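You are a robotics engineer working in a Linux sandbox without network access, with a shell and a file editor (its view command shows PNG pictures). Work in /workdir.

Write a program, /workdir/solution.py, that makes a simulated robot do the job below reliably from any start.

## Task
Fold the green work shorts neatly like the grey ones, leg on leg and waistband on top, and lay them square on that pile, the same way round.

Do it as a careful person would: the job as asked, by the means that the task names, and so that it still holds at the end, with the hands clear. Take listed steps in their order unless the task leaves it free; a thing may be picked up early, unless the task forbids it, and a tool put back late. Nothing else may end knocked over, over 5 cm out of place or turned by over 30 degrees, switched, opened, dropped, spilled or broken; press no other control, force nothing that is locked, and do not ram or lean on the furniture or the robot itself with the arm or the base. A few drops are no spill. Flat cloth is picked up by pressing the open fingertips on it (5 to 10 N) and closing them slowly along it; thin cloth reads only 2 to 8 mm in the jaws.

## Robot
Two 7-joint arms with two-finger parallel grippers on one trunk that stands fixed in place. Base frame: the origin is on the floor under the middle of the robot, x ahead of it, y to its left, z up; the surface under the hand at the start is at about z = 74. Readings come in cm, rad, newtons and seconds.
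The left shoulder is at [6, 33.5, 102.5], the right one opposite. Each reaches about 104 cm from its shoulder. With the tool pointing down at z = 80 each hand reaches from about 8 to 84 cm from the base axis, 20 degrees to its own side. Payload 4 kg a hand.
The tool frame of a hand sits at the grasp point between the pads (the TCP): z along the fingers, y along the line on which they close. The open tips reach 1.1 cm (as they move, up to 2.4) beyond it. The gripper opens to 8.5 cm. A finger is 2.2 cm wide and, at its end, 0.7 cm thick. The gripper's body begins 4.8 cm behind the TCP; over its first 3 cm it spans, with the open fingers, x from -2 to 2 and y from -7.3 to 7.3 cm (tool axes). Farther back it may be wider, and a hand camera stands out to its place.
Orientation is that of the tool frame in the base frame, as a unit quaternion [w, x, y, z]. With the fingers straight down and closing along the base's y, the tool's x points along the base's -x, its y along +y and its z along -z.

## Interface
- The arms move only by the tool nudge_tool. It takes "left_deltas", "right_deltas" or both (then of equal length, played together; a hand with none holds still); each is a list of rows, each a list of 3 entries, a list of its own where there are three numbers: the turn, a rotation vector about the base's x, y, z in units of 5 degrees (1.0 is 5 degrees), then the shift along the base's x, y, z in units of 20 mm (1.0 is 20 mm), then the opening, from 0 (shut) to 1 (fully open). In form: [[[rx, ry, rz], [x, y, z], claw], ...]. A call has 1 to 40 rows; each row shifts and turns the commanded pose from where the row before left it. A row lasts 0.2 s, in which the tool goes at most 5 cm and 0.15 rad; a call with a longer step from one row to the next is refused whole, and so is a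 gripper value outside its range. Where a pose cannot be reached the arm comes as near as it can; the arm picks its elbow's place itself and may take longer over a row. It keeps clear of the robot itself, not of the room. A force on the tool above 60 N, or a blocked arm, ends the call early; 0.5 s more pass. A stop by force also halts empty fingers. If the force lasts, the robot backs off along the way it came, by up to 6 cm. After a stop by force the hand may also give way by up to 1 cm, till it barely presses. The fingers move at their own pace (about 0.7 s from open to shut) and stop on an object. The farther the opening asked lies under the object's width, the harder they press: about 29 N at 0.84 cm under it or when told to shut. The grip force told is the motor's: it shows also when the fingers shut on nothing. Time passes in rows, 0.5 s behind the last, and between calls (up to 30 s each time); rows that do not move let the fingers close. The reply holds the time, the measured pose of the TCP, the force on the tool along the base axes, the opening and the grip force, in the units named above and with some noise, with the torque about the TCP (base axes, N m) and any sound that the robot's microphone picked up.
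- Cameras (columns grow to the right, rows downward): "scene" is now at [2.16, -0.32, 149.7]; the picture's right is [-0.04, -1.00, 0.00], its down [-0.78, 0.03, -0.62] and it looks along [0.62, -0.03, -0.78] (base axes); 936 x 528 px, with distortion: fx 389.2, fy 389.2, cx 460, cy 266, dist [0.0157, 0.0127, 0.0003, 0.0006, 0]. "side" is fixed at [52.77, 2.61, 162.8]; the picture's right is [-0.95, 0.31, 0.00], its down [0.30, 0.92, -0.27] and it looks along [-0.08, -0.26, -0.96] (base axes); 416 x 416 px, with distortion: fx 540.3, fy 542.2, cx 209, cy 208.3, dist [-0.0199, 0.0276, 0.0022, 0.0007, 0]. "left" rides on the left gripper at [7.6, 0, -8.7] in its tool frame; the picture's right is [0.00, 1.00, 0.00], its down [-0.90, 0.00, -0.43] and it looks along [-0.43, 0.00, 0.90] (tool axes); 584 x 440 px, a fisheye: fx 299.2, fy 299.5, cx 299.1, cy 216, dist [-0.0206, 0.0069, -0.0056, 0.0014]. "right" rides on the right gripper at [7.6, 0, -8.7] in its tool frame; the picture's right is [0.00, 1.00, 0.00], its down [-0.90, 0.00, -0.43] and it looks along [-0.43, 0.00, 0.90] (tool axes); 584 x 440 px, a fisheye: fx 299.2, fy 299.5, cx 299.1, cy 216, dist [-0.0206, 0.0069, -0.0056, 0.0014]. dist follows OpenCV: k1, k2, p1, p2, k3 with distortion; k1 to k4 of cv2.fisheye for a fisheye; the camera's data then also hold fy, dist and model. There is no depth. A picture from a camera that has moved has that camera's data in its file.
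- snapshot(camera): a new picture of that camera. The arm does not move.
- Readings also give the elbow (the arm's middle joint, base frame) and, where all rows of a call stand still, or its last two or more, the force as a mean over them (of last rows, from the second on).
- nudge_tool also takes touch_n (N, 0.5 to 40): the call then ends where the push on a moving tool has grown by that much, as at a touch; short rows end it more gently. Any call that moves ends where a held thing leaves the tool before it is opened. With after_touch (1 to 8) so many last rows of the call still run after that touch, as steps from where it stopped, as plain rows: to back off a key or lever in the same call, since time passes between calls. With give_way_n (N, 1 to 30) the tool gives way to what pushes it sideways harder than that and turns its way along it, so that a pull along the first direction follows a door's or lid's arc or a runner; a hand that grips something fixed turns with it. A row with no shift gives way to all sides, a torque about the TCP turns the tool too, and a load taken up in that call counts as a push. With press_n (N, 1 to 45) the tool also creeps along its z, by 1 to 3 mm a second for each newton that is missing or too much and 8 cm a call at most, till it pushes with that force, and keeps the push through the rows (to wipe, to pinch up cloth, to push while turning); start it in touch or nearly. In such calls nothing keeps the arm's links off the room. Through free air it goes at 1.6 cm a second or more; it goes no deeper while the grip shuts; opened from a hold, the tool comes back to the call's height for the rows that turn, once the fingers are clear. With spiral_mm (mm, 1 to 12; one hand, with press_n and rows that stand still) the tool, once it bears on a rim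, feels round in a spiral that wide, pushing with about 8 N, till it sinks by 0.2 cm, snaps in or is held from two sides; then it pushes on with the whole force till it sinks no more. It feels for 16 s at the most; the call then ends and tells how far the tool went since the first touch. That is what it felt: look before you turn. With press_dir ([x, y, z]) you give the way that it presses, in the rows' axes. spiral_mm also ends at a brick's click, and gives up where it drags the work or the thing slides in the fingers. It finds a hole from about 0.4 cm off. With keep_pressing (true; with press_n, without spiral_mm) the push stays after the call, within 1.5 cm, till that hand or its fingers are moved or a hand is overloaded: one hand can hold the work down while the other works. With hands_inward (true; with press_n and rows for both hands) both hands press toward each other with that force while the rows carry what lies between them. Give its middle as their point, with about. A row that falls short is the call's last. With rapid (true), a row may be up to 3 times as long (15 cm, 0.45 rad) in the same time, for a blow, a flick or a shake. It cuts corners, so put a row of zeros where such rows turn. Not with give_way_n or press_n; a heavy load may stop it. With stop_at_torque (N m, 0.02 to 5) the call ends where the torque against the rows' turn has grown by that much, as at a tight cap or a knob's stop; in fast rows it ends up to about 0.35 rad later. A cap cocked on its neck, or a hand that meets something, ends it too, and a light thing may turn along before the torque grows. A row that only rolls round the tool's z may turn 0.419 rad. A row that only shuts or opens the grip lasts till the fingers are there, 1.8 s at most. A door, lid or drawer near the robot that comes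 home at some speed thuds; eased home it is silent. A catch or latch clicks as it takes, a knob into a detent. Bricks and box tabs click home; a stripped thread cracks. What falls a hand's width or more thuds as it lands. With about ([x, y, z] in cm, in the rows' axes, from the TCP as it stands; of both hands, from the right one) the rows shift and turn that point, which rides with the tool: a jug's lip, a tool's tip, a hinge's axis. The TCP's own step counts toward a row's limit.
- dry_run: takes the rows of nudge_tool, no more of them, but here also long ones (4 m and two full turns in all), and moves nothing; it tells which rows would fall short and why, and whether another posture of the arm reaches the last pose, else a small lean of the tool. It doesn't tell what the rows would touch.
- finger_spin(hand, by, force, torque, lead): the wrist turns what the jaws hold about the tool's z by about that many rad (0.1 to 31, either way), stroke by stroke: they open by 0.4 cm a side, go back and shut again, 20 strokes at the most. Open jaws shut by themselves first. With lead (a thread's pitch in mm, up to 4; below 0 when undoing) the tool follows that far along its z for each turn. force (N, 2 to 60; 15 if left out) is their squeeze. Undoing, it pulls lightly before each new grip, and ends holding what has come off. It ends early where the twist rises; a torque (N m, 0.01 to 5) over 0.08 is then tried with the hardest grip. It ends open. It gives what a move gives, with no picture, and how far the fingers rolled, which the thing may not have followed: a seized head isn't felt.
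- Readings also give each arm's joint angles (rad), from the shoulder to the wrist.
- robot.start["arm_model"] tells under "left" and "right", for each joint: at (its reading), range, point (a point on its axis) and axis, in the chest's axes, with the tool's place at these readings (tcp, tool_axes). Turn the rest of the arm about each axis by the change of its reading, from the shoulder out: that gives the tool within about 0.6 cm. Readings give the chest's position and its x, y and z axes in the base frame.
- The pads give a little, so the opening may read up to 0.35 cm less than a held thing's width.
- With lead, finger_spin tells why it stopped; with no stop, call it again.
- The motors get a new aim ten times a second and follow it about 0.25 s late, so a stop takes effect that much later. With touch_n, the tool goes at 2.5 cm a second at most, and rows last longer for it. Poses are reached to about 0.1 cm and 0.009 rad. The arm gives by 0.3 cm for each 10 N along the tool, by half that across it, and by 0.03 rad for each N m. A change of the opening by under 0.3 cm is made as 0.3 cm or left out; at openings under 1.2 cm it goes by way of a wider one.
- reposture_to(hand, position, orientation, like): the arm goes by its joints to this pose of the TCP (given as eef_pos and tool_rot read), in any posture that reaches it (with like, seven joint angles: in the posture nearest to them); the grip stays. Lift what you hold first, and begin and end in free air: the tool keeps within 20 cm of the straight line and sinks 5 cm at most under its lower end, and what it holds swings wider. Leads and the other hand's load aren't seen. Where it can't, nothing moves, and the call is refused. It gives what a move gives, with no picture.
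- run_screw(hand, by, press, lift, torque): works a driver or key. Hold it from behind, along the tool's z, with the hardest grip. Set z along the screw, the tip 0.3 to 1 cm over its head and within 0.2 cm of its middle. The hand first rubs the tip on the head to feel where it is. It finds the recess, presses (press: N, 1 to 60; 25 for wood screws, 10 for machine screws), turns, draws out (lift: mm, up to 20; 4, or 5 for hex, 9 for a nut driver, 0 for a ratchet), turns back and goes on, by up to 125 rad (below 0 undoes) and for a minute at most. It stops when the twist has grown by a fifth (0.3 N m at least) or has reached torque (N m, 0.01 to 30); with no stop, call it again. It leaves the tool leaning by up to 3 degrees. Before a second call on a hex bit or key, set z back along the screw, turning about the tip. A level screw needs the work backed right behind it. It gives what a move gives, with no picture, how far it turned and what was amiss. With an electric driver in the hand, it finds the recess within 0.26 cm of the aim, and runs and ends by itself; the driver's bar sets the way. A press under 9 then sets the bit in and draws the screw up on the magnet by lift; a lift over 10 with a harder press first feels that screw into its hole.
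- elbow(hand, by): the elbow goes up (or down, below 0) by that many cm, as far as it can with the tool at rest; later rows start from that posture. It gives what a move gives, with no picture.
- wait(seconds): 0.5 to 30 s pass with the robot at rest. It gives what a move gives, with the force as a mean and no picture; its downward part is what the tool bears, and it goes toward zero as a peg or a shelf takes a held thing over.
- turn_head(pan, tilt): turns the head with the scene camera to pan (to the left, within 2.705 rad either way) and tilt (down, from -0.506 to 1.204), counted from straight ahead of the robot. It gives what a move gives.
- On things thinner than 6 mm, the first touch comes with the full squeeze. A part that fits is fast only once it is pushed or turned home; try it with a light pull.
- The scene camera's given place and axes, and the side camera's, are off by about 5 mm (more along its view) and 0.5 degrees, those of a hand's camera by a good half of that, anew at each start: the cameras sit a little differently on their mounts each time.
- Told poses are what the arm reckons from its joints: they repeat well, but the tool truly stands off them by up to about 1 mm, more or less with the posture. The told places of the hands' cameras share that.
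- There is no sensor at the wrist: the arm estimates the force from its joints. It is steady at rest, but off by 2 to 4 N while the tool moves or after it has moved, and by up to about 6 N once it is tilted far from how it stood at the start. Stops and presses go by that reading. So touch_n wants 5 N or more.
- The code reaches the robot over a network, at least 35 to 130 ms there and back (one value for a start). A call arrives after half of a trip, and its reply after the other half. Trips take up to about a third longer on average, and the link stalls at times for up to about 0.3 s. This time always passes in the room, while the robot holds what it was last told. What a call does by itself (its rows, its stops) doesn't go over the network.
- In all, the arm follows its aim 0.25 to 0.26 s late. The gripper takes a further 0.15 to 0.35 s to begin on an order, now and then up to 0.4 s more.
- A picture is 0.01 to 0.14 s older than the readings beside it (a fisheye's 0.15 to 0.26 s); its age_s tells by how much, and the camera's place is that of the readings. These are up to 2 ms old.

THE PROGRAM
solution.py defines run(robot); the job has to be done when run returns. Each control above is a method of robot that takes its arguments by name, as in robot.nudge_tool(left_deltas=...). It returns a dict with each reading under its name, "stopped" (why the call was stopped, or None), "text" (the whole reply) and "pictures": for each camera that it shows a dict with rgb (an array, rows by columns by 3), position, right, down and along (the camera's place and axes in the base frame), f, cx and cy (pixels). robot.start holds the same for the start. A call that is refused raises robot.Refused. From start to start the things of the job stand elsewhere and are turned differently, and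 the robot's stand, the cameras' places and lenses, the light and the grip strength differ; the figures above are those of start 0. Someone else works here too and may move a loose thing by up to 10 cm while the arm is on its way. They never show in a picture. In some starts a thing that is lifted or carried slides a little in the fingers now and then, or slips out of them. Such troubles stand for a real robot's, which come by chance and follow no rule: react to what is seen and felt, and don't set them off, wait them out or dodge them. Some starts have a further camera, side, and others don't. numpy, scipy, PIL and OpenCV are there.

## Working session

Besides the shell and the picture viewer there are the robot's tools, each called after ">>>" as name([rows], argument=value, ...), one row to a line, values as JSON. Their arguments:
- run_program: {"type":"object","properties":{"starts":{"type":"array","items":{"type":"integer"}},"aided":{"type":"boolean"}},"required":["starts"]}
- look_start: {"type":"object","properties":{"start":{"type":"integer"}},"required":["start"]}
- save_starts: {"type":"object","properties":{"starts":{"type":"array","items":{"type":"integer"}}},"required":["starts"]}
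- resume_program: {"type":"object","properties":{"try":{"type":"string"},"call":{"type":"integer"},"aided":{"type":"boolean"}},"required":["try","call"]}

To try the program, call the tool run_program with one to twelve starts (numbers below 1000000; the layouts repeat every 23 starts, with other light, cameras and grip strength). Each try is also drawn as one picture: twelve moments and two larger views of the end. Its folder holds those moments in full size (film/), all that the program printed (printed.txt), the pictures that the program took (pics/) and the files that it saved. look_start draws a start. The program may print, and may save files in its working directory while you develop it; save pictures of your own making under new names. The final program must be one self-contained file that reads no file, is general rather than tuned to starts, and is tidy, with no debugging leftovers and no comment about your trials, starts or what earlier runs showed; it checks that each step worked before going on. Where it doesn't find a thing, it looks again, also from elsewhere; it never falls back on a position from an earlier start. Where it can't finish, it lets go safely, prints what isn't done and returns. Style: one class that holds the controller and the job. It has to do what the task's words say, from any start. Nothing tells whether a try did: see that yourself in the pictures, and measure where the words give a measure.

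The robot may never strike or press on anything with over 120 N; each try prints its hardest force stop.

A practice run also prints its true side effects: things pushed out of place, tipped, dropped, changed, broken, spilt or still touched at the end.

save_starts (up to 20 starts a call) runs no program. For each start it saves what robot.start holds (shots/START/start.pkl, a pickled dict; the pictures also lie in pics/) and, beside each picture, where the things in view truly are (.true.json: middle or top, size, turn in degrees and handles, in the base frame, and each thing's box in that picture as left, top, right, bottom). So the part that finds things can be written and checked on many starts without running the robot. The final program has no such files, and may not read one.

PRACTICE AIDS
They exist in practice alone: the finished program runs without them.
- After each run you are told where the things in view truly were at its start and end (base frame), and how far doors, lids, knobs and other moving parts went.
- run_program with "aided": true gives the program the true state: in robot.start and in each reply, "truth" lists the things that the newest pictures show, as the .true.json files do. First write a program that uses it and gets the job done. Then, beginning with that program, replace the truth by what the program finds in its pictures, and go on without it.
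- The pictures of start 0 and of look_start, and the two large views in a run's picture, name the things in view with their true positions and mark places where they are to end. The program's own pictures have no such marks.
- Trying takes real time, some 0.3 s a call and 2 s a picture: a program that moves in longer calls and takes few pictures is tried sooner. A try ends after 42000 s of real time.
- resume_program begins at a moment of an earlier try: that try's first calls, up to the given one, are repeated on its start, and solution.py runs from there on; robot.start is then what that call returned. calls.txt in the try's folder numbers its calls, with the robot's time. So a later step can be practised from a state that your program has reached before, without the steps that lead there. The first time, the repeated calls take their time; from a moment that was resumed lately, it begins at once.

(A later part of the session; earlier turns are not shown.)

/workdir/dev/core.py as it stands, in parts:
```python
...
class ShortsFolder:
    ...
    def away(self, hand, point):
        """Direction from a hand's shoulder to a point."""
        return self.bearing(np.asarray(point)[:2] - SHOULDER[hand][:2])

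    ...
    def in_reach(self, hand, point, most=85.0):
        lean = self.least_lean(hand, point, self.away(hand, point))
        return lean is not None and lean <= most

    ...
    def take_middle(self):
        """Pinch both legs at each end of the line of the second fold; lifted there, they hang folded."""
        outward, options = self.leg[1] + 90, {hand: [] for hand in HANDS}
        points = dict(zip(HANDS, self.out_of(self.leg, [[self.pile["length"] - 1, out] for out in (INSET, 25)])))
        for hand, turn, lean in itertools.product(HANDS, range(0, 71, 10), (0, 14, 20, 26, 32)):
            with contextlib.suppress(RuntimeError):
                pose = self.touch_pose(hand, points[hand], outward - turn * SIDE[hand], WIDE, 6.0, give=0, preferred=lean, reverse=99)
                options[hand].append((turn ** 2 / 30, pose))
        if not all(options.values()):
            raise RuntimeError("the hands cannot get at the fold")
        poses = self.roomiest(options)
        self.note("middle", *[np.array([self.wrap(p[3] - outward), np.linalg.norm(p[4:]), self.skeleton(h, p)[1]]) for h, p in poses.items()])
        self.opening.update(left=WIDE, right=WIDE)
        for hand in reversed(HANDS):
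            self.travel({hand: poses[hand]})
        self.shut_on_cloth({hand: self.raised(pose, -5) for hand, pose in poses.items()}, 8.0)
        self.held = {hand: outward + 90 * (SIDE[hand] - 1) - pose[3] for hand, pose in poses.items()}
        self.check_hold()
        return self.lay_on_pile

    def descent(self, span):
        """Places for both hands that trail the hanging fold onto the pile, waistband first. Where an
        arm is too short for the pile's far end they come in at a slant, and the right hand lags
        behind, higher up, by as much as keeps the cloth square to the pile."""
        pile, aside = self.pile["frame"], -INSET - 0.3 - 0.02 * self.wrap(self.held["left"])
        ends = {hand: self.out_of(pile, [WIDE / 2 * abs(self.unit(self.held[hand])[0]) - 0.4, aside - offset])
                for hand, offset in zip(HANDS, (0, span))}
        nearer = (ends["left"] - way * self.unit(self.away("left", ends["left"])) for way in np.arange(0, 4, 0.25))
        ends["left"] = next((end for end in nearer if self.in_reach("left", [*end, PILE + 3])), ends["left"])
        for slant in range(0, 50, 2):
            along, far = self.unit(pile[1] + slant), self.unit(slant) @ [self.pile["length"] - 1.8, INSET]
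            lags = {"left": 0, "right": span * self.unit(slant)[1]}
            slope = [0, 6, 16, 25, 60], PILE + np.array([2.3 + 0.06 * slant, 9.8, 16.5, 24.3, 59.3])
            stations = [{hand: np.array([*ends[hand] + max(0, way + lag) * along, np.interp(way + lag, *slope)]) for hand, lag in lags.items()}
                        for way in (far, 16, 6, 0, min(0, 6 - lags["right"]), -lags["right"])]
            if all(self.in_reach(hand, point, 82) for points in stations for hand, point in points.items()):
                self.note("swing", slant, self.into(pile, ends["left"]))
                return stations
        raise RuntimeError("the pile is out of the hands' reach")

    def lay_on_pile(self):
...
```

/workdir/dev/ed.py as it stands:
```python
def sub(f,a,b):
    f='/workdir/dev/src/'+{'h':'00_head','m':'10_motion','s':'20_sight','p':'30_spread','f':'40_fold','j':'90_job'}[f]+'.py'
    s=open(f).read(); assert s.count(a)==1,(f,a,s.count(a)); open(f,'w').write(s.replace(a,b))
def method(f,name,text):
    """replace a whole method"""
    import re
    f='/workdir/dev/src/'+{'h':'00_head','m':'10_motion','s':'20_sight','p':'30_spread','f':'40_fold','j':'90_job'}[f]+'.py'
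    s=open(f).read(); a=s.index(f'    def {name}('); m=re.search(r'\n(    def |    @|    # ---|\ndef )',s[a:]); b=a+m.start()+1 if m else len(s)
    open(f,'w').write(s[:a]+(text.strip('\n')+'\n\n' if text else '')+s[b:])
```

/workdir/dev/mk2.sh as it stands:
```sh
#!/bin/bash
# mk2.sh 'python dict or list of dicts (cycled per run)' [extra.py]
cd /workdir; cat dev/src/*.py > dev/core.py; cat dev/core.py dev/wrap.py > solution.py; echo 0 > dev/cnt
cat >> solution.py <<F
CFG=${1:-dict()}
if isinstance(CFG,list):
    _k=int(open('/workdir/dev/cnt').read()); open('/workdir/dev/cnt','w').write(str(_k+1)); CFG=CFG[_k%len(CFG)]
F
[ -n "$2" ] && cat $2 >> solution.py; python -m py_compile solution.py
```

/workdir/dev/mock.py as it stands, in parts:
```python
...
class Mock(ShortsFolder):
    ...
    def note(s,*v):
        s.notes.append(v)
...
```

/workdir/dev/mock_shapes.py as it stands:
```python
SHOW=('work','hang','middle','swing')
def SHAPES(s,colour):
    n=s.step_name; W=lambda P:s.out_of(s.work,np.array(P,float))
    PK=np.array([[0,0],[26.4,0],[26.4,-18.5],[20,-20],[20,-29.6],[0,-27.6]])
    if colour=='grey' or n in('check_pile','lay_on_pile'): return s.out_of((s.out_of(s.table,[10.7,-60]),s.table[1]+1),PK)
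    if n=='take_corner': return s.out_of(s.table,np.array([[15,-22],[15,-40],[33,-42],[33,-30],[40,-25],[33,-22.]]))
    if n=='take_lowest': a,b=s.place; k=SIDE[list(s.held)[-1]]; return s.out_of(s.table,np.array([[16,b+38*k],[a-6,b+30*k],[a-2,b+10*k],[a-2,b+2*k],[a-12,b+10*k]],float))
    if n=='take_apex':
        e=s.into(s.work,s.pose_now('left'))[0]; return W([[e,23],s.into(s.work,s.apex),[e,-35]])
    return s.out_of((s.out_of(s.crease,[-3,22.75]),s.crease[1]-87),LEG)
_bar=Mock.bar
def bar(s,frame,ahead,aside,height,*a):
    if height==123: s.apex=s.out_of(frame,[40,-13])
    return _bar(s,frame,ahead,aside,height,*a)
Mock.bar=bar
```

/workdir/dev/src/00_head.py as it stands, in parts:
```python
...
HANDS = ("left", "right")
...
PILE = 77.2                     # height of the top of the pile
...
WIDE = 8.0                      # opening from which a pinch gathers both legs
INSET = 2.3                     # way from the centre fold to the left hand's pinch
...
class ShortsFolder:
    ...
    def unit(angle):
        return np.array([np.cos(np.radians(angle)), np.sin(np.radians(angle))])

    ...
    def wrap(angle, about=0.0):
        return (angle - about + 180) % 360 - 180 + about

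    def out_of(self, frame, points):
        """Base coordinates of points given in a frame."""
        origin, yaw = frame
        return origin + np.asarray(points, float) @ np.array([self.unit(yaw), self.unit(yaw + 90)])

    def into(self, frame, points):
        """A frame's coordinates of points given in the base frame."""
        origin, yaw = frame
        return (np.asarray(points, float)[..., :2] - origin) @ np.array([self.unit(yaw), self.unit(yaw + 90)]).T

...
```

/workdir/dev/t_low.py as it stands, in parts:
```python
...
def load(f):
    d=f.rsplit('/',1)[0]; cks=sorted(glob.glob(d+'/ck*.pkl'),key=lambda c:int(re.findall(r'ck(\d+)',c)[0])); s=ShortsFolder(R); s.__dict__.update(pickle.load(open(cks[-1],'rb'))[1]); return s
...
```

View /workdir/out/a.png

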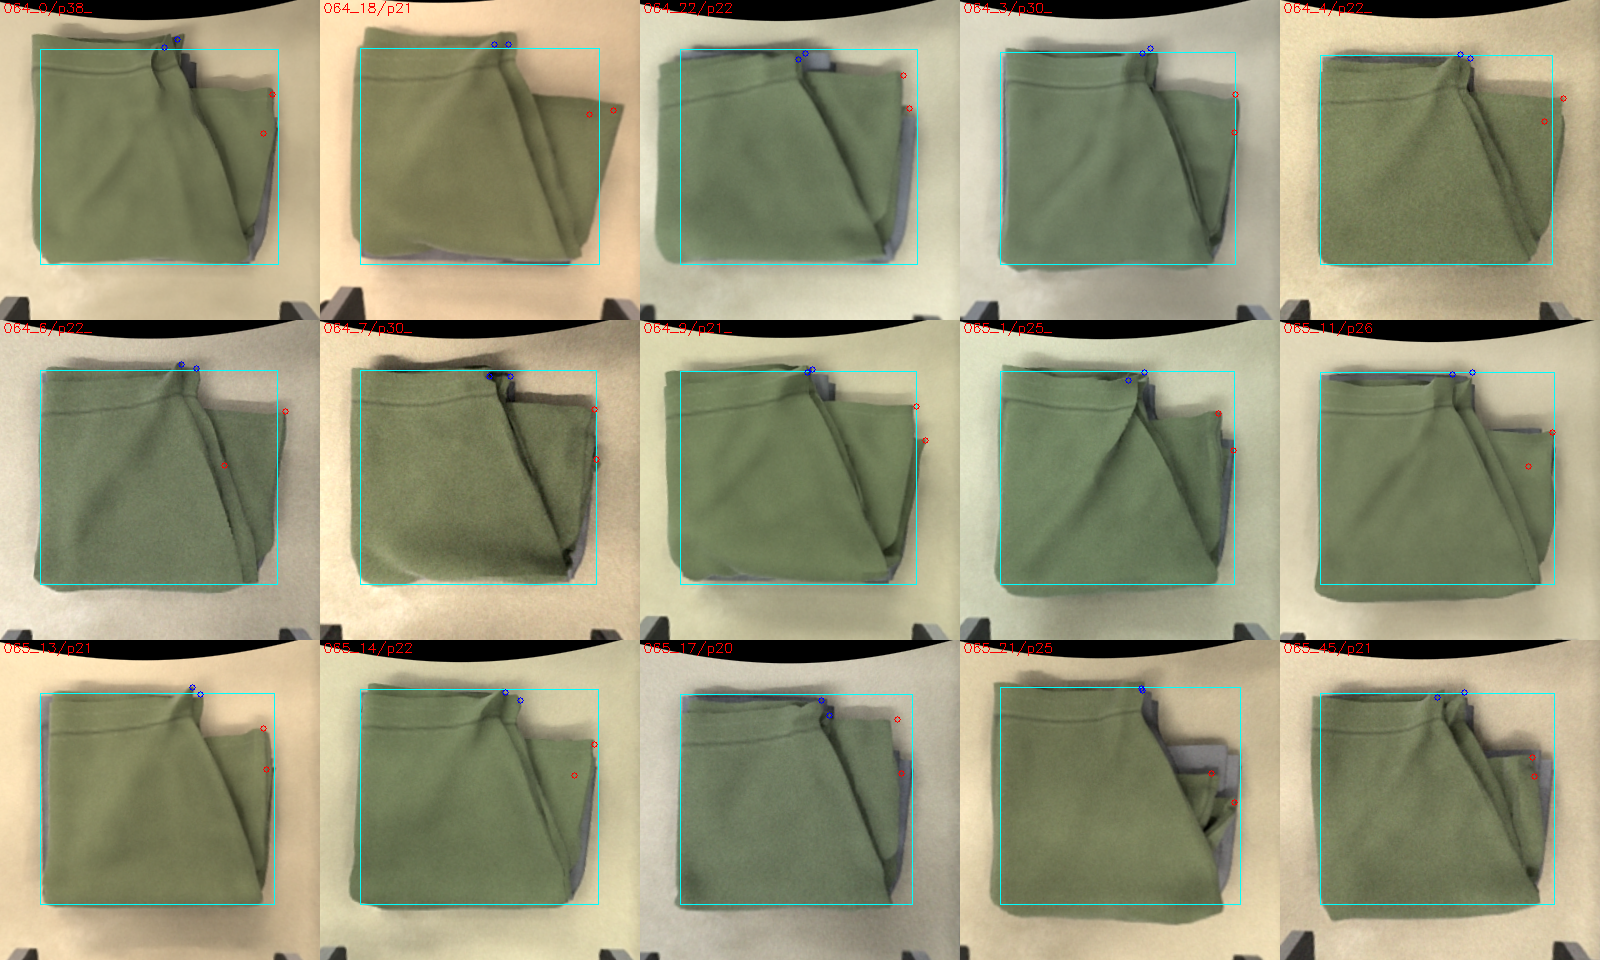

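```bash
cd /workdir && sed -n '/def take_middle/,/def check_pile/p' dev/src_v3/40_fold.py; python - <<'E'
import pickle,glob
for f in sorted(glob.glob('runs/06[45]*/p*_right_check_pile.pkl')):
    print(f[5:20],pickle.load(open(f,'rb'))['truth'])
E
ls runs/065_start1; cat runs/065_start1/printed.txt | tail
```

```text
    def take_middle(self):
        """Pinch both legs at each end of the line of the second fold; lifted there, they hang folded.
        The left hand turns and leans as far as it must to keep out of the right arm's way."""
        down, outward, options = self.pile["length"] - 1.0, self.leg[1] + 90, []
        right = self.touch_pose("right", self.out_of(self.leg, [down, 25.0]), outward, WIDE, 1.0, give=25)
        for turn, lean in itertools.product(range(0, 61, 10), (20, 35, 50)):
            with contextlib.suppress(RuntimeError):
                left = self.touch_pose("left", self.out_of(self.leg, [down, INSET]), outward - turn, WIDE, 1.0, give=0, preferred=lean, reverse=99)
                options.append((turn + 0.7 * lean + 10 * max(0, 19 - self.gap_between({"left": left, "right": right})), left))
        if not options:
            raise RuntimeError("the left hand cannot get at the fold")
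        poses = {"left": min(options, key=lambda option: option[0])[1], "right": right}
        self.note("middle", self.wrap(poses["left"][3] - outward), np.linalg.norm(poses["left"][4:]), self.gap_between(poses))
        self.opening.update(left=WIDE, right=WIDE)
        for hand in reversed(HANDS):
            self.travel({hand: self.raised(poses[hand], 6)})
        self.shut_on_cloth(poses, 8.0)
        self.held = {hand: outward + 90 * (SIDE[hand] - 1) - pose[3] for hand, pose in poses.items()}
        self.check_hold()
        return self.lay_on_pile

    def lay_on_pile(self):
        """Carry the folded shorts over and trail them onto the pile, waistband first; where the
        pile is far from the left arm, they come in on a curve."""
        def ridge(frame, ahead, height):
            return self.bar(frame, ahead, -span / 2, height, span)

        left, right = (self.pose_now(hand)[:2] for hand in HANDS)
        span, pile = self.span() - 1, self.pile["frame"]
        start, corner = (left, self.bearing(left - right) - 90), self.out_of(pile, [WIDE / 2 - 0.5, -INSET - 0.5])
        toward = -self.unit(self.away("left", corner))
        corner = corner + toward * next((way for way in np.arange(0, 3, 0.25) if self.in_reach("left", [*corner + way * toward, PILE + 2.3])), 3)
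        swing = next((swing for swing in range(0, 60, 2) if self.in_reach("left", self.spot((corner, pile[1] + swing), 23.5, 0, 102))), 60)
        runway = (corner, pile[1] + swing)
        self.note("swing", swing, self.into(pile, corner))
        over = self.out_of(runway, [25, 0])
        self.carry([ridge(start, 0, 77)], leans={hand: np.linalg.norm(self.pose_now(hand)[4:]) for hand in HANDS})
        self.carry([ridge((left + share * (over - left), start[1] + share * self.wrap(runway[1] - start[1])), 0, height)
                    for share, height in ((0, 90), (0.2, 102), (0.5, 105), (0.75, 105), (1, 105))],
                   leans={"left": 50, "right": 8}, pace=3.5, rest=3)
        cells = self.silhouette()
        self.note("parcel", cells[:, 0].max(), len(cells) / 4)
        if cells[:, 0].max() > self.pile["length"] + 5:
            raise RuntimeError("the fold has fallen open")
        self.carry([ridge(runway, 25, 101.5), ridge(runway, 16, 93.7), ridge((corner, pile[1] + swing / 2), 6, 87),
                    ridge((corner, pile[1]), 0, PILE + 2.3)], leans={"left": 30, "right": 8}, pace=3)
        self.release(HANDS)
        return self.check_pile

    def check_pile(self):
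064_start0/p38_ {'name': 'green shorts', 'centre': [63.5, -46.5, 78.4], 'corners': [[73.8, -62.0, 77.9], [76.8, -31.6, 78.4], [51.8, -35.4, 79.0], [54.8, -61.4, 78.0]], 'top_z': 81.3, 'own_corners': [[68.9, -61.5, 78.3], [73.8, -62.0, 77.9], [79.2, -49.4, 77.0], [78.0, -47.8, 81.1]], 'lies_open': 0.3, 'neck': [76.8, -32.2, 79.3]}
064_start18/p21 {'name': 'green shorts', 'centre': [83.6, -11.1, 78.4], 'corners': [[89.2, 8.1, 78.1], [67.7, -8.5, 80.1], [81.9, -28.9, 79.7], [99.6, -22.9, 78.0]], 'top_z': 81.2, 'own_corners': [[99.6, -22.9, 78.0], [97.4, -20.7, 78.6], [97.6, -6.0, 80.1], [98.7, -7.4, 77.5]], 'lies_open': 0.31, 'neck': [89.2, 7.9, 77.1]}
064_start22/p22 {'name': 'green shorts', 'centre': [47.7, -67.4, 78.4], 'corners': [[57.9, -84.4, 78.5], [60.3, -53.8, 76.2], [36.1, -56.1, 79.5], [37.6, -82.7, 77.9]], 'top_z': 81.7, 'own_corners': [[57.9, -84.4, 78.5], [53.8, -85.0, 78.5], [60.4, -71.3, 79.8], [61.1, -72.2, 78.3]], 'lies_open': 0.3, 'neck': [60.2, -54.4, 75.4]}
064_start3/p30_ {'name': 'green shorts', 'centre': [57.0, -45.4, 78.4], 'corners': [[67.2, -60.8, 78.3], [70.9, -31.7, 78.8], [45.4, -33.3, 79.9], [49.2, -60.6, 77.8]], 'top_z': 81.9, 'own_corners': [[62.4, -61.1, 77.9], [67.2, -60.8, 78.3], [72.1, -49.8, 77.7], [71.4, -48.8, 80.3]], 'lies_open': 0.29, 'neck': [70.8, -32.3, 79.6]}
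064_start4/p22_ {'name': 'green shorts', 'centre': [54.0, -35.3, 78.3], 'corners': [[65.8, -50.5, 79.6], [65.1, -20.1, 78.4], [41.2, -25.1, 80.2], [46.0, -50.6, 77.5]], 'top_z': 80.9, 'own_corners': [[65.4, -50.7, 78.3], [62.2, -48.9, 77.4], [68.5, -37.1, 79.9], [68.3, -38.4, 78.2]], 'lies_open': 0.3, 'neck': [65.1, -20.4, 77.4]}
064_start6/p22_ {'name': 'green shorts', 'centre': [52.8, -42.2, 78.5], 'corners': [[58.3, -61.1, 77.6], [69.3, -32.9, 78.2], [44.6, -28.0, 80.4], [39.2, -53.3, 80.2]], 'top_z': 81.9, 'own_corners': [[58.3, -61.1, 77.6], [53.2, -52.3, 77.4], [66.5, -49.4, 79.6], [65.7, -51.2, 77.9]], 'lies_open': 0.3, 'neck': [69.1, -33.3, 77.3]}
064_start7/p30_ {'name': 'green shorts', 'centre': [63.6, -43.0, 78.5], 'corners': [[75.2, -58.6, 76.9], [75.1, -27.3, 78.5], [50.4, -33.2, 79.7], [55.6, -57.6, 79.2]], 'top_z': 81.7, 'own_corners': [[69.6, -58.9, 78.1], [75.7, -57.5, 77.7], [77.9, -46.4, 77.8], [77.5, -43.8, 80.9]], 'lies_open': 0.3, 'neck': [75.1, -27.3, 78.5]}
064_start9/p21_ {'name': 'green shorts', 'centre': [64.1, -41.8, 78.4], 'corners': [[77.4, -56.2, 77.5], [73.9, -24.8, 78.2], [50.0, -34.6, 79.3], [58.1, -58.9, 78.3]], 'top_z': 81.6, 'own_corners': [[77.4, -56.2, 77.5], [73.5, -58.2, 78.8], [78.3, -41.9, 80.2], [78.8, -42.4, 78.9]], 'lies_open': 0.3, 'neck': [73.7, -25.1, 77.4]}
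065_start1/p25_ {'name': 'green shorts', 'centre': [48.5, -56.8, 78.4], 'corners': [[58.3, -71.9, 78.0], [64.2, -44.7, 78.5], [36.5, -46.3, 79.8], [39.6, -71.8, 77.7]], 'top_z': 81.6, 'own_corners': [[53.8, -73.2, 77.4], [58.4, -71.2, 79.3], [63.5, -62.0, 77.2], [62.4, -59.9, 80.1]], 'lies_open': 0.3, 'neck': [63.8, -45.8, 80.1]}
065_start11/p26 {'name': 'green shorts', 'centre': [47.3, -48.5, 78.4], 'corners': [[57.6, -62.9, 79.5], [60.5, -33.8, 78.4], [35.3, -37.4, 80.3], [39.2, -63.5, 80.1]], 'top_z': 81.7, 'own_corners': [[52.4, -60.8, 77.3], [57.0, -63.3, 78.4], [63.2, -52.5, 77.8], [62.7, -50.1, 79.0]], 'lies_open': 0.3, 'neck': [60.5, -33.8, 78.4]}
065_start13/p21 {'name': 'green shorts', 'centre': [52.4, -40.3, 78.4], 'corners': [[63.1, -54.5, 77.8], [66.0, -26.7, 78.3], [40.8, -28.3, 80.1], [42.1, -54.7, 79.2]], 'top_z': 81.2, 'own_corners': [[63.5, -53.5, 78.6], [58.5, -54.3, 77.7], [67.8, -44.2, 79.4], [67.0, -45.3, 78.1]], 'lies_open': 0.29, 'neck': [65.9, -27.1, 77.5]}
065_start14/p22 {'name': 'green shorts', 'centre': [40.5, -57.0, 78.3], 'corners': [[55.9, -45.4, 78.0], [30.7, -44.0, 80.6], [29.5, -70.3, 78.8], [48.7, -73.3, 78.4]], 'top_z': 81.2, 'own_corners': [[48.7, -73.3, 78.4], [44.8, -70.8, 78.3], [55.1, -62.2, 79.3], [54.2, -64.1, 78.4]], 'lies_open': 0.29, 'neck': [55.8, -46.4, 77.6]}
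065_start17/p20 {'name': 'green shorts', 'centre': [46.4, -44.8, 78.4], 'corners': [[55.7, -60.3, 77.7], [61.8, -35.3, 78.6], [37.9, -30.5, 80.3], [33.9, -56.6, 79.7]], 'top_z': 81.1, 'own_corners': [[55.4, -60.2, 76.4], [48.6, -59.7, 77.6], [59.1, -51.2, 80.1], [57.1, -51.9, 79.3]], 'lies_open': 0.28, 'neck': [61.5, -36.4, 77.4]}
065_start21/p25 {'name': 'green shorts', 'centre': [38.8, -64.6, 78.6], 'corners': [[53.0, -73.2, 79.9], [57.4, -55.9, 79.1], [32.3, -50.3, 80.4], [26.3, -75.2, 82.5]], 'top_z': 82.8, 'own_corners': [[36.5, -80.8, 78.3], [40.7, -78.9, 78.6], [53.1, -72.9, 78.0], [52.8, -73.0, 79.1]], 'lies_open': 0.28, 'neck': [57.1, -56.7, 79.4]}
065_start45/p21 {'name': 'green shorts', 'centre': [45.7, -69.4, 78.6], 'corners': [[53.3, -83.8, 78.0], [61.4, -56.5, 78.9], [34.1, -58.8, 80.3], [36.8, -83.5, 79.1]], 'top_z': 83.0, 'own_corners': [[50.8, -83.7, 78.3], [53.1, -83.5, 79.4], [61.6, -75.3, 77.6], [61.0, -71.9, 80.2]], 'lies_open': 0.29, 'neck': [61.4, -56.5, 78.9]}
calls.txt
ck0.pkl
ck103.pkl
ck16.pkl
ck28.pkl
ck33.pkl
ck45.pkl
ck5.pkl
ck50.pkl
ck52.pkl
ck62.pkl
ck65.pkl
ck68.pkl
ck78.pkl
ck81.pkl
ck86.pkl
ck91.pkl
ck96.pkl
film
film.png
log.txt
p01_scene_survey.pkl
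p02_right_survey.pkl
p03_scene_take_corner.pkl
p04_left_take_corner.pkl
p05_left_take_corner.pkl
p06_scene_take_lowest.pkl
p07_scene_take_lowest.pkl
p08_right_take_lowest.pkl
p09_scene_stretch.pkl
p10_scene_take_apex.pkl
p11_right_take_apex.pkl
p12_right_take_apex.pkl
p13_scene_stretch.pkl
p14_left_take_seam.pkl
p15_right_take_seam.pkl
p16_left_fold_legs.pkl
p17_right_fold_legs.pkl
p18_left_take_seam.pkl
p19_right_take_seam.pkl
p20_left_fold_legs.pkl
p21_right_fold_legs.pkl
p22_right_check_legs.pkl
p23_right_check_legs.pkl
p24_scene_lay_on_pile.pkl
p25_right_check_pile.pkl
pics
printed.txt
solution.py
The lower leg doesn't lie flat.
```

```bash
cd /workdir && for d in runs/06[45]*; do grep -h -E "# (half|middle|swing|final)" $d/log.txt | sed -E 's/, /,/g; s/ +# / /' | awk -v d=$d '/half/{h=$3" "$11} /middle/{m=$0} /swing/{s=$0} /final/{print substr(d,6),h,m,s,$0}'; done
```

```text
064_start0 [0.1,1.9] [-0.6,0.4]  middle -30.0 35.0 20.2  swing 0 [3.5,-2.8]  final [0.7,0.6] -0.0 27.3 29.6 1.0 edges [[0.2,1.1],[0.9,0.6]] out 0.7 727.3
064_start18 [0.1,1.4] [-0.2,1.2]  middle -50.0 35.0 17.3  swing 0 [3.5,-2.8]  final [2.2,1.4] -2.8 26.6 32.8 -2.3 edges [[0.7,-2.2],[1.5,0.8]] out 0.9 762.0
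064_start22 [0.5,1.3] [-0.3,0.6]  middle -50.0 50.0 19.9  swing 8 [3.5,-2.8]  final [1.1,2.9] -1.4 25.0 29.8 0.5 edges [[0.4,2.4],[-1.2,2.7]] out 1.0 721.8
064_start3 [-0.0,1.4] [-0.6,0.3]  middle -20.0 35.0 19.5  swing 0 [3.5,-2.8]  final [-0.3,-1.2] 0.3 26.7 28.3 2.3 edges [[-0.7,0.4],[-0.6,-0.4]] out 1.1 691.2
064_start4 [-0.5,0.9] [-0.7,0.6]  middle -20.0 35.0 18.8  swing 0 [3.5,-2.8]  final [0.1,0.0] -0.1 25.0 30.2 0.2 edges [[-0.2,-0.8],[-1.1,-0.0]] out 1.0 690.7
064_start6 [0.0,1.2] [-0.0,1.1]  middle 0.0 20.0 21.8  swing 0 [3.5,-2.8]  final [-0.3,-0.0] -0.8 27.1 30.0 -0.1 edges [[-0.9,-0.3],[-0.4,0.2]] out 0.7 743.5
064_start7 [0.1,1.6] [-0.4,0.5]  middle -30.0 35.0 19.5  swing 0 [3.5,-2.8]  final [0.9,1.0] -0.5 25.9 29.9 -1.3 edges [[-0.0,0.4],[-0.4,0.8]] out 0.9 717.2
064_start9 [0.2,1.2] [-0.8,0.4]  middle -30.0 50.0 19.8  swing 0 [3.5,-2.8]  final [1.2,1.7] -1.0 25.9 31.3 -4.9 edges [[0.4,-0.4],[-0.1,1.6]] out 0.5 730.4
065_start1 [0.2,1.9] [-1.0,0.5]  middle [-30.0,20.0,44.8] [0.0,14.0,38.3]  swing 0 [3.1,-3.2]  final [-1.2,-0.4] 1.4 27.9 28.0 4.1 edges [[-1.4,1.6],[-0.3,0.2]] out 0.8 700.9
065_start11 [-0.2,1.3] [-0.4,1.0]  middle [-10.0,20.0,42.6] [10.0,14.0,42.9]  swing 0 [3.5,-2.8]  final [-1.9,-0.1] 0.9 27.2 29.1 1.7 edges [[-2.1,0.7],[-1.6,0.3]] out 0.7 717.0
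065_start13 [-0.6,1.2] [-0.7,0.5]  middle [0.0,32.0,40.3] [0.0,14.0,52.6]  swing 0 [3.6,-2.6]  final [-0.0,-1.2] -0.5 26.3 27.4 0.8 edges [[-0.3,1.0],[-0.4,-0.7]] out 0.8 678.6
065_start14 [-0.1,1.1] [-0.1,1.0]  middle [-10.0,14.0,53.5] [10.0,14.0,32.9]  swing 0 [3.5,-2.8]  final [0.2,0.6] -1.8 26.8 28.9 3.6 edges [[-0.4,1.3],[-0.4,0.9]] out 0.7 702.2
065_start17 [-0.2,1.0] [-0.6,0.3]  middle [-10.0,14.0,34.1] [0.0,0.0,73.2]  swing 0 [3.5,-2.8]  final [-0.2,0.1] -0.4 25.5 27.1 3.4 edges [[-0.7,2.4],[-1.7,0.1]] out 0.4 671.5
065_start21 [1.0,2.3] [-0.5,0.5]  middle [-30.0,14.0,59.5] [20.0,14.0,33.2]  swing 2 [3.1,-3.2]  final [-1.3,1.1] -1.1 28.5 29.6 -4.0 edges [[-2.3,1.4],[-0.2,0.8]] out 1.0 721.4
065_start45 [-0.5,1.3] [-0.4,0.3]  middle [-40.0,15.0,67.2] [10.0,14.0,34.4]  swing 12 [2.7,-3.4]  final [-1.9,-0.0] 2.4 27.5 27.9 -3.1 edges [[-1.6,2.1],[-0.7,0.8]] out 0.4 694.2
```

```bash
cd /workdir/dev && cat > z.py <<'E'
from ed import *
sub('f','''[[self.pile["length"] - 1, out] for out in (INSET, 25)])))''','''[[self.pile["length"] - 1.2, INSET], [self.pile["length"] - 0.4, 25]])))''')
method('f','descent','''
    def descent(self, span):
        """Places for both hands that trail the hanging fold onto the pile, waistband first, and drag
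        it smooth. Where an arm is too short for the pile's far end they come in at a slant, and the
        right hand lags behind, higher up, by as much as keeps the cloth square to the pile."""
        pile, aside = self.pile["frame"], -INSET - 0.4 + 0.02 * -abs(self.wrap(self.held["left"]))
        ends = {hand: self.out_of(pile, [WIDE / 2, aside - offset]) for hand, offset in zip(HANDS, (0, span))}
        nearer = (ends["left"] - way * self.unit(self.away("left", ends["left"])) for way in np.arange(0, 4, 0.25))
        ends["left"] = next((end for end in nearer if self.in_reach("left", [*end, PILE + 3])), ends["left"])
        for drag, slant in [(drag, 0) for drag in (5, 4, 3, 2)] + [(0, slant) for slant in range(0, 50, 2)]:
            along, far = self.unit(pile[1] + slant), self.unit(slant) @ [self.pile["length"] - 2, INSET] + drag
            lags = {"left": 0, "right": span * self.unit(slant)[1]}
            slope = [0, 6 + drag / 3, 16 + drag, 25 + drag, 60], PILE + np.array([2.3 + 0.06 * slant, 9.8, 16.5, 24.3, 59.3])
            stations = [{hand: np.array([*ends[hand] + max(0, way + lag) * along, np.interp(way + lag, *slope)]) for hand, lag in lags.items()}
                        for way in (far, 16 + drag, 6, 0, min(0, 6 - lags["right"]), -lags["right"])]
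            if all(self.in_reach(hand, point, 82 - 3 * drag) for points in stations for hand, point in points.items()):
                self.note("swing", drag, slant, self.into(pile, ends["left"]))
                return stations
        raise RuntimeError("the pile is out of the hands' reach")
''')
sub('f','+ 0.02 * -abs(self.wrap(self.held["left"]))','- 0.02 * self.wrap(self.held["left"])')
E
python z.py; cd ..; bash dev/mk2.sh "dict(fails=3,until=330)"; cat dev/mock.py | head -90; python dev/mock.py 2>&1 | cut -c1-260
```

```text
"""kinematic mock: python dev/mock.py [layouts]"""
import sys,pickle,traceback,numpy as np,cv2
sys.path.insert(0,'/workdir/dev')
from scipy.spatial.transform import Rotation as Rot
import core
from core import *
T=pickle.load(open('/workdir/dev/tables.pkl','rb'))
class Robot:
    class Refused(Exception): pass
    def __init__(s,n):
        s.start=pickle.load(open(f'/workdir/shots/{n}/start.pkl','rb')); s.st={k:v for k,v in s.start.items() if k!='pictures'}; s.st['stopped']=None; s.t=0; s.warn={}; s.c=None; s.limit=None
    def nudge_tool(s,**k):
        st=dict(s.st); st['stopped']=None
        H=[h for h in HANDS if h+'_deltas' in k]; n=len(k[H[0]+'_deltas']); assert 1<=n<=40 and all(len(k[h+'_deltas'])==n for h in H)
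        for i in range(n):
            for h in H:
                r,d,g=k[h+'_deltas'][i]; r=np.radians(np.array(r)*5); d=np.array(d)*2
                if np.linalg.norm(r)>.15 or np.linalg.norm(d)>5 or not 0<=g<=1: raise s.Refused(f'{r} {d} {g}')
                q=st[h+'_tool_rot']; R=Rot.from_rotvec(r)*Rot.from_quat([*q[1:],q[0]]); q=R.as_quat()
                st[h+'_tool_rot']=[q[3],*q[:3]]; st[h+'_eef_pos']=p=np.array(st[h+'_eef_pos'])+d; st[h+'_finger_gap']=max(.4,g*8.5)
                w=p-30.95*R.apply([0,0,1])-SHOULDER[h]; sp=np.linalg.norm(w)
                up=np.degrees(np.arcsin(w[2]/sp)+np.arccos(np.clip((sp**2+42**2-31.4**2)/(2*sp*42),-1,1)))
                rel=abs(s.c.wrap(s.c.heading[h]-s.c.away(h,p)))
                for name,v,lim in (('far',sp,73.0),('steep',up,88),('near',-sp,-25),('body',-np.hypot(*p[:2]),-20)):
                    if v>lim: key=(s.c.step_name,h[0],name); s.warn[key]=max(s.warn.get(key,-99),round(v))
            s.t+=.2
            old=s.c.reading; s.c.reading=st; Q={h:s.c.pose_now(h) for h in HANDS}; gp=s.c.gap_between(Q); s.c.reading=old
            for h in HANDS:
                a,b=s.c.skeleton(h,Q[h])
                if b<20: key=(s.c.step_name,h[0],'bend'); s.warn[key]=min(s.warn.get(key,99),round(b))
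            if gp<15: key=(s.c.step_name,'gap'); s.warn[key]=min(s.warn.get(key,99),round(gp))
            if 'touch_n' in k and s.limit and np.linalg.norm(st['left_eef_pos']-st['right_eef_pos'])>s.limit: st['stopped']='touch'; break
        s.t+=.6; s.st=st; return st
    def reposture_to(s,**k): return s.st
    def turn_head(s,**k): s.t+=1; return s.st
    def snapshot(s,camera): return {'pictures':s.start['pictures']}
class Mock(ShortsFolder):
    step_name=''
    def gap_between(s,Q): a,b=(s.skeleton(h,Q[h])[0] for h in HANDS); return np.linalg.norm(a[:,None]-b,axis=2).min()
    def find_table(s,c): s.table,s.table_width=T[s.n]; return True
    def poly(s,P):
        corner=P.min(0)-20; m=np.zeros(tuple(np.int32((np.ptp(P,axis=0)+40)/CELL)),np.uint8); cv2.fillPoly(m,[np.int32((P-corner)/CELL)[:,::-1]],1)
        m,o=s.largest(m); cells=corner+np.argwhere(m)*CELL
        d=cv2.distanceTransform(m,cv2.DIST_L2,5)-cv2.distanceTransform(1-m,cv2.DIST_L2,5)
        return dict(corner=corner,cells=cells,cover=cells,edge=corner+o*CELL,area=len(cells)*CELL**2,depth=cv2.GaussianBlur(d*CELL,(0,0),1.))
    def flat(s,u): return (s.out_of(s.work,[u+17.8,27.8]),s.work[1]-90+14)
    def shape_of(s,camera,colour,centre,radius,height): return s.poly(SHAPES(s,colour))
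    def silhouette(s):
        if s.step_name in('take_lowest','hand_over'): return np.array([[65,0.]])
        if s.step_name=='lay_on_pile': return np.array([[d,a] for d in np.arange(0,24,.5) for a in np.arange(-14,14,.5)])
        if 'take_apex' in s.seq: return np.array([[54,13],[20,-13.],[0 if s.span()>40 else 10,0]]+[[20,0]]*6600)
        return np.array([[44,13],[20,-13.],[15,0]])
    def hang(s,*a): r=super().hang(*a); s.place=r[0]; s.notes.append(('hang',r[0])); return r
    def note(s,*v):
        s.notes.append(v)
    def do(s,step):
        s.step_name=step.__name__; s.seq.append(s.step_name)
        if len(s.seq)>40: return None
        try: return step()
        except RuntimeError as e: s.robot.warn['FAIL '+s.step_name]=str(e); raise SystemExit
exec(open('/workdir/dev/mock_shapes.py').read())
if __name__=='__main__':
  for n in [int(a) for a in sys.argv[1:]] or range(23):
    r=Robot(n); c=Mock(r); r.c=c; c.n=n; c.notes=[]; c.seq=[]
    try: c.run()
    except SystemExit: pass
    print(n,f't={r.t:.0f}',c.seq[-1],*[np.round(np.hstack(v[1:4])).astype(int).tolist() for v in c.notes if v[0] in SHOW],*[f"{'.'.join(k) if isinstance(k,tuple) else k}={v}" for k,v in r.warn.items()])
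0 t=436 take_corner [12, -34, 6, 53] [42, -50] [42, -18] [42, -50] [42, -18] [42, -50] [38, -34] [42, -50] [42, -18] [42, -50] [42, -18] [42, -50] [38, -34] [42, -50] [42, -18] [42, -50] [42, -18] [42, -50] [38, -34] take_lowest.l.bend=12
1 t=441 take_corner [15, -35, 12, 54] [42, -50] [42, -18] [42, -50] [42, -18] [42, -50] [38, -34] [42, -50] [42, -18] [42, -50] [42, -18] [42, -50] [38, -34] [42, -50] [42, -18] [42, -50] [42, -18] [42, -50] [38, -34] take_lowest.l.bend=12
2 t=442 take_corner [20, -36, 20, 52] [41, -48] [42, -18] [41, -48] [42, -18] [41, -48] [38, -34] [41, -48] [42, -18] [41, -48] [42, -18] [41, -48] [38, -34] [41, -48] [42, -18] [41, -48] [42, -18] [41, -48] [38, -34] take_lowest.l.bend=7 put_down.r.steep=89
3 t=434 take_corner [12, -34, 6, 56] [42, -50] [42, -18] [42, -50] [42, -18] [42, -50] [38, -34] [42, -50] [42, -18] [42, -50] [42, -18] [42, -50] [38, -34] [42, -50] [42, -18] [42, -50] [42, -18] [42, -50] [38, -34]
4 t=431 take_corner [23, -34, 6, 58] [42, -50] [42, -18] [42, -50] [42, -18] [42, -50] [38, -34] [42, -50] [42, -18] [42, -50] [42, -18] [42, -50] [38, -34] [42, -50] [42, -18] [42, -50] [42, -18] [42, -50] [38, -34]
5 t=443 take_corner [7, -32, 0, 51] [26, -50] [26, -24] [26, -50] [26, -24] [26, -50] [29, -35] [26, -50] [26, -24] [26, -50] [26, -24] [26, -50] [29, -35] [26, -50] [26, -24] [26, -50] [26, -24] [26, -50] [29, -35] stretch.r.bend=18 take_lowest.r.bend=7 put_d
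6 t=440 take_corner [9, -33, 2, 51] [42, -50] [42, -18] [42, -50] [42, -18] [42, -50] [38, -34] [42, -50] [42, -18] [42, -50] [42, -18] [42, -50] [38, -34] [42, -50] [42, -18] [42, -50] [42, -18] [42, -50] [38, -34] take_lowest.l.bend=19
7 t=447 take_corner [12, -34, 6, 56] [42, -50] [42, -18] [42, -50] [42, -18] [42, -50] [38, -34] [42, -50] [42, -18] [42, -50] [42, -18] [42, -50] [38, -34] [42, -50] [42, -18] [42, -50] [42, -18] [42, -50] [38, -34]
8 t=433 take_corner [13, -34, 20, 43] [30, -38] [41, -18] [30, -38] [41, -18] [30, -38] [32, -29] [30, -38] [41, -18] [30, -38] [41, -18] [30, -38] [32, -29] [30, -38] [41, -18] [30, -38] [41, -18] [30, -38] [32, -29] take_lowest.l.bend=6
9 t=448 take_corner [13, -34, 6, 58] [42, -50] [42, -18] [42, -50] [42, -18] [42, -50] [38, -34] [42, -50] [42, -18] [42, -50] [42, -18] [42, -50] [38, -34] [42, -50] [42, -18] [42, -50] [42, -18] [42, -50] [38, -34]
10 t=444 take_corner [11, -34, 6, 52] [40, -47] [42, -18] [40, -47] [42, -18] [40, -47] [38, -34] [40, -47] [42, -18] [40, -47] [42, -18] [40, -47] [38, -34] [40, -47] [42, -18] [40, -47] [42, -18] [40, -47] [38, -34] take_lowest.l.bend=7
11 t=437 take_corner [21, -34, 6, 57] [42, -50] [42, -18] [42, -50] [42, -18] [42, -50] [38, -34] [42, -50] [42, -18] [42, -50] [42, -18] [42, -50] [38, -34] [42, -50] [42, -18] [42, -50] [42, -18] [42, -50] [38, -34]
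12 t=439 take_corner [11, -33, 4, 56] [42, -50] [42, -18] [42, -50] [42, -18] [42, -50] [38, -34] [42, -50] [42, -18] [42, -50] [42, -18] [42, -50] [38, -34] [42, -50] [42, -18] [42, -50] [42, -18] [42, -50] [38, -34]
13 t=431 take_corner [19, -34, 6, 57] [42, -50] [42, -18] [42, -50] [42, -18] [42, -50] [38, -34] [42, -50] [42, -18] [42, -50] [42, -18] [42, -50] [38, -34] [42, -50] [42, -18] [42, -50] [42, -18] [42, -50] [38, -34]
14 t=441 take_corner [22, -35, 14, 54] [42, -50] [42, -18] [42, -50] [42, -18] [42, -50] [38, -34] [42, -50] [42, -18] [42, -50] [42, -18] [42, -50] [38, -34] [42, -50] [42, -18] [42, -50] [42, -18] [42, -50] [38, -34]
15 t=432 take_corner [14, -34, 6, 55] [42, -50] [42, -18] [42, -50] [42, -18] [42, -50] [38, -34] [42, -50] [42, -18] [42, -50] [42, -18] [42, -50] [38, -34] [42, -50] [42, -18] [42, -50] [42, -18] [42, -50] [38, -34]
16 t=425 take_corner [23, -33, 2, 59] [42, -50] [42, -18] [42, -50] [42, -18] [42, -50] [38, -34] [42, -50] [42, -18] [42, -50] [42, -18] [42, -50] [38, -34] [42, -50] [42, -18] [42, -50] [42, -18] [42, -50] [38, -34]
17 t=430 take_corner [13, -34, 6, 53] [42, -50] [42, -18] [42, -50] [42, -18] [42, -50] [38, -34] [42, -50] [42, -18] [42, -50] [42, -18] [42, -50] [38, -34] [42, -50] [42, -18] [42, -50] [42, -18] [42, -50] [38, -34]
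18 t=449 take_corner [10, -33, 0, 54] [35, -50] [36, -19] [35, -50] [36, -19] [35, -50] [38, -34] [35, -50] [36, -19] [35, -50] [36, -19] [35, -50] [38, -34] [35, -50] [36, -19] [35, -50] [36, -19] [35, -50] [38, -34] take_lowest.l.steep=88 take_lowest.r.bend=
19 t=436 take_corner [14, -36, 20, 46] [35, -44] [42, -18] [35, -44] [42, -18] [35, -44] [37, -34] [35, -44] [42, -18] [35, -44] [42, -18] [35, -44] [37, -34] [35, -44] [42, -18] [35, -44] [42, -18] [35, -44] [37, -34] take_lowest.l.bend=7
20 t=437 take_corner [15, -36, 20, 49] [38, -46] [42, -18] [38, -46] [42, -18] [38, -46] [38, -34] [38, -46] [42, -18] [38, -46] [42, -18] [38, -46] [38, -34] [38, -46] [42, -18] [38, -46] [42, -18] [38, -46] [38, -34] take_lowest.l.bend=7
21 t=434 take_corner [14, -35, 18, 47] [37, -46] [42, -18] [37, -46] [42, -18] [37, -46] [38, -34] [37, -46] [42, -18] [37, -46] [42, -18] [37, -46] [38, -34] [37, -46] [42, -18] [37, -46] [42, -18] [37, -46] [38, -34] take_lowest.l.bend=6
22 t=436 take_corner [15, -35, 18, 49] [36, -44] [42, -18] [36, -44] [42, -18] [36, -44] [38, -34] [36, -44] [42, -18] [36, -44] [42, -18] [36, -44] [38, -34] [36, -44] [42, -18] [36, -44] [42, -18] [36, -44] [38, -34] survey.r.steep=103 take_lowest.l.bend=7
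```

```bash
cd /workdir && sed -i 's/return np.array(\[\[44,13\],\[20,-13.\],\[15,0\]\])/return np.array([[44,13],[20,-13.],[15,0]]+[[20,0]]*5000)/' dev/mock.py && sed -i "s/^                if b<20: key=/                nk=np.hypot(a[:,0],a[:,1])[a[:,2]>115].min(initial=99)\n                if nk<19: key=(s.c.step_name,h[0],'NECK'); s.warn[key]=min(s.warn.get(key,99),round(nk))\n                if b<12: key=/" dev/mock.py && cat dev/mock_shapes.py && sed -i "s/^SHOW=.*/SHOW=('rough','swing')/" dev/mock_shapes.py && python dev/mock.py 2>&1 | cut -c1-300
```

```text
SHOW=('work','hang','middle','swing')
def SHAPES(s,colour):
    n=s.step_name; W=lambda P:s.out_of(s.work,np.array(P,float))
    PK=np.array([[0,0],[26.4,0],[26.4,-18.5],[20,-20],[20,-29.6],[0,-27.6]])
    if colour=='grey' or n in('check_pile','lay_on_pile'): return s.out_of((s.out_of(s.table,[10.7,-60]),s.table[1]+1),PK)
    if n=='take_corner': return s.out_of(s.table,np.array([[15,-22],[15,-40],[33,-42],[33,-30],[40,-25],[33,-22.]]))
    if n=='take_lowest': a,b=s.place; k=SIDE[list(s.held)[-1]]; return s.out_of(s.table,np.array([[16,b+38*k],[a-6,b+30*k],[a-2,b+10*k],[a-2,b+2*k],[a-12,b+10*k]],float))
    if n=='take_apex':
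        e=s.into(s.work,s.pose_now('left'))[0]; return W([[e,23],s.into(s.work,s.apex),[e,-35]])
    return s.out_of((s.out_of(s.crease,[-3,22.75]),s.crease[1]-87),LEG)
_bar=Mock.bar
def bar(s,frame,ahead,aside,height,*a):
    if height==123: s.apex=s.out_of(frame,[40,-13])
    return _bar(s,frame,ahead,aside,height,*a)
Mock.bar=bar
0 t=138 check_pile [4, 25, 40] [4, 0, 4, -3] lay_on_pile.l.bend=11
1 t=138 check_pile [4, 25, 40] [4, 0, 4, -3] take_middle.gap=15 lay_on_pile.l.bend=10 lay_on_pile.l.NECK=19 check_pile.l.NECK=19
2 t=141 check_pile [4, 25, 40] [0, 0, 4, -3] take_lowest.l.bend=7 take_apex.r.steep=92 turn_over.l.NECK=18 take_seam.l.NECK=19 lay_again.l.NECK=18 fold_legs.l.NECK=19 take_middle.gap=14 lay_on_pile.gap=14 lay_on_pile.l.bend=-5 lay_on_pile.l.NECK=15 check_pile.l.NECK=15
3 t=137 check_pile [4, 25, 40] [5, 0, 4, -3] lay_on_pile.gap=15
4 t=138 check_pile [4, 25, 40] [5, 0, 4, -3] lay_on_pile.gap=15
5 t=138 check_pile [1, 45, 22] [0, 0, 4, -3] take_seam.r.bend=-15 lay_on_pile.gap=12 lay_on_pile.r.bend=-5
6 t=137 check_pile [4, 25, 40] [5, 0, 4, -3] take_apex.r.steep=89
7 t=138 check_pile [4, 25, 40] [5, 0, 4, -3]
8 t=143 check_pile [4, 25, 40] [0, 26, 3, -2] take_lowest.l.bend=6 take_apex.l.bend=11 turn_over.l.NECK=18 take_seam.l.NECK=18 lay_again.l.NECK=18 fold_legs.l.NECK=18 take_middle.l.NECK=17 take_middle.gap=15 lay_on_pile.l.NECK=15 lay_on_pile.gap=15 lay_on_pile.l.bend=-21 check_pile.l.NECK=15 check_p
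9 t=139 check_pile [4, 25, 40] [5, 0, 4, -3] lay_on_pile.gap=15
10 t=140 check_pile [4, 25, 40] [0, 0, 4, -3] take_lowest.l.bend=7 lay_on_pile.l.bend=1
11 t=138 check_pile [4, 25, 40] [5, 0, 4, -3] take_apex.r.steep=91 lay_on_pile.gap=15
12 t=138 check_pile [4, 25, 40] [5, 0, 4, -3] lay_on_pile.gap=14
13 t=138 check_pile [4, 25, 40] [5, 0, 4, -3] lay_on_pile.gap=15
14 t=138 check_pile [4, 25, 40] [5, 0, 4, -3] take_apex.r.steep=97 turn_over.r.steep=89 lay_again.r.steep=89 take_middle.gap=15 lay_on_pile.l.NECK=16 check_pile.l.NECK=16
15 t=136 check_pile [4, 25, 40] [5, 0, 4, -3]
16 t=136 check_pile [4, 25, 40] [5, 0, 4, -3] take_apex.r.steep=98 stretch.l.steep=90
17 t=135 check_pile [4, 25, 40] [5, 0, 4, -3] take_apex.r.steep=92
18 t=139 check_pile [-2, 45, 40] [3, 0, 4, -3] stretch.l.steep=91 lay_on_pile.gap=15 lay_on_pile.r.bend=6
19 t=140 check_pile [4, 25, 40] [0, 12, 4, -4] take_lowest.l.bend=7 take_apex.r.steep=89 take_apex.l.bend=8 take_middle.gap=14 lay_on_pile.gap=15 lay_on_pile.l.NECK=15 lay_on_pile.l.bend=1 check_pile.l.NECK=15
20 t=138 check_pile [4, 25, 40] [0, 2, 4, -3] take_lowest.l.bend=7 take_middle.gap=13 lay_on_pile.gap=14 lay_on_pile.l.bend=0 lay_on_pile.l.NECK=18 check_pile.l.NECK=18
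21 t=139 check_pile [4, 25, 40] [0, 2, 4, -3] take_lowest.l.bend=6 take_apex.r.steep=92 lay_on_pile.l.bend=1 lay_on_pile.l.NECK=16 check_pile.l.NECK=16
22 t=140 check_pile [4, 25, 40] [0, 12, 4, -4] survey.r.steep=103 take_lowest.l.bend=7 turn_over.l.NECK=19 lay_again.l.NECK=19 take_middle.gap=14 lay_on_pile.gap=15 lay_on_pile.l.bend=1 lay_on_pile.l.NECK=17 check_pile.l.NECK=17 check_pile.l.bend=1
```

```bash
cd /workdir && grep -h -B3 -A3 "leant" runs/064_start2/log.txt | cut -c1-420; grep -c leant runs/*/log.txt | grep -v ':0'; grep -h NECK runs/065*/log.txt | cut -c1-200; cat dev/arms.py | head -30; cat dev/press.py
```

```text
  50 t=102/1163  l [29.2, -6.9, 91.4] F[1, -5, 1] g0.28 r [34.2, -49.8, 101.4] F[2, 4, -1] g0.52   NECKl[7.0, 10.0, 138.0]
  65 t=131/1450  l [29.0, -7.0, 91.4] F[1, -4, -1] g0.4 r [34.2, -49.7, 101.4] F[1, 1, 0] g0.36   NECKl[7.0, 10.0, 138.0]
  81 t=160/1819  l [29.0, -6.9, 91.3] F[1, -4, -1] g0.48 r [34.2, -49.7, 101.4] F[2, 1, 0] g0.4   NECKl[7.0, 10.0, 138.0]
  50 t=100/1189  l [26.3, -14.5, 91.3] F[2, -2, 0] g0.37 r [38.8, -55.6, 101.5] F[0, 2, 0] g0.27   NECKl[7.0, 7.0, 136.0]
  65 t=128/1463  l [26.3, -14.5, 91.4] F[0, 0, -1] g0.27 r [38.8, -55.5, 101.5] F[-1, 2, -1] g0.24   NECKl[7.0, 7.0, 135.0]
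import sys,pickle,numpy as np
sys.path.insert(0,'/workdir/dev')
from core import *
def segs(r,h):
    q=r[h+'_tool_rot']; M=Rotation.from_quat([*q[1:],q[0]]); p=np.array(r[h+'_eef_pos']); e=np.array(r[h+'_elbow']); w=p+M.apply([0,0,-30.95])
    return dict(upper=(SHOULDER[h],e),fore=(e,w),wrist=(w,p+M.apply([0,0,-14])),hand=(p+M.apply([0,0,-14]),p),cam=(p+M.apply([7.6,0,-8.7]),p+M.apply([8,0,-11])))
def dist(a,b):
    t=np.linspace(0,1,25)[:,None]; A=a[0]+t*(a[1]-a[0]); B=b[0]+t*(b[1]-b[0]); return np.linalg.norm(A[:,None]-B,axis=2).min()
def report(r,n=5):
    L,R=segs(r,'left'),segs(r,'right'); return sorted((round(dist(L[a],R[b]),1),a,b) for a in L for b in R)[:n]
if __name__=='__main__':
  for f in sys.argv[1:]:
    o=pickle.load(open(f,'rb')); r=o[1]['reading'] if isinstance(o,tuple) else o['reading']; print(f,[(float(a),b,c) for a,b,c in report(r)])
    for h in HANDS: s=segs(r,h); print('  ',h,'tcp',r[h+'_eef_pos'],'wrist',s['wrist'][0].round(),'elbow',r[h+'_elbow'],'cam',s['cam'][0].round(),r[h+'_joint angles'])
import pickle,glob,sys,re,numpy as np
for d in sorted(g for a in sys.argv[1:] for g in glob.glob('runs/'+a)):
    last=None
    for f in sorted(glob.glob(d+'/ck*.pkl'),key=lambda c:int(re.findall(r'ck(\d+)',c)[0])):
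        n,st=pickle.load(open(f,'rb')); r=st['reading']; L=[l for l in r.get('text','').split('\n') if 'leant' in l or 'hardest' in l]
        if L and L!=last: print(f,n,L,r['left_elbow'],r['right_elbow'])
        last=L
```

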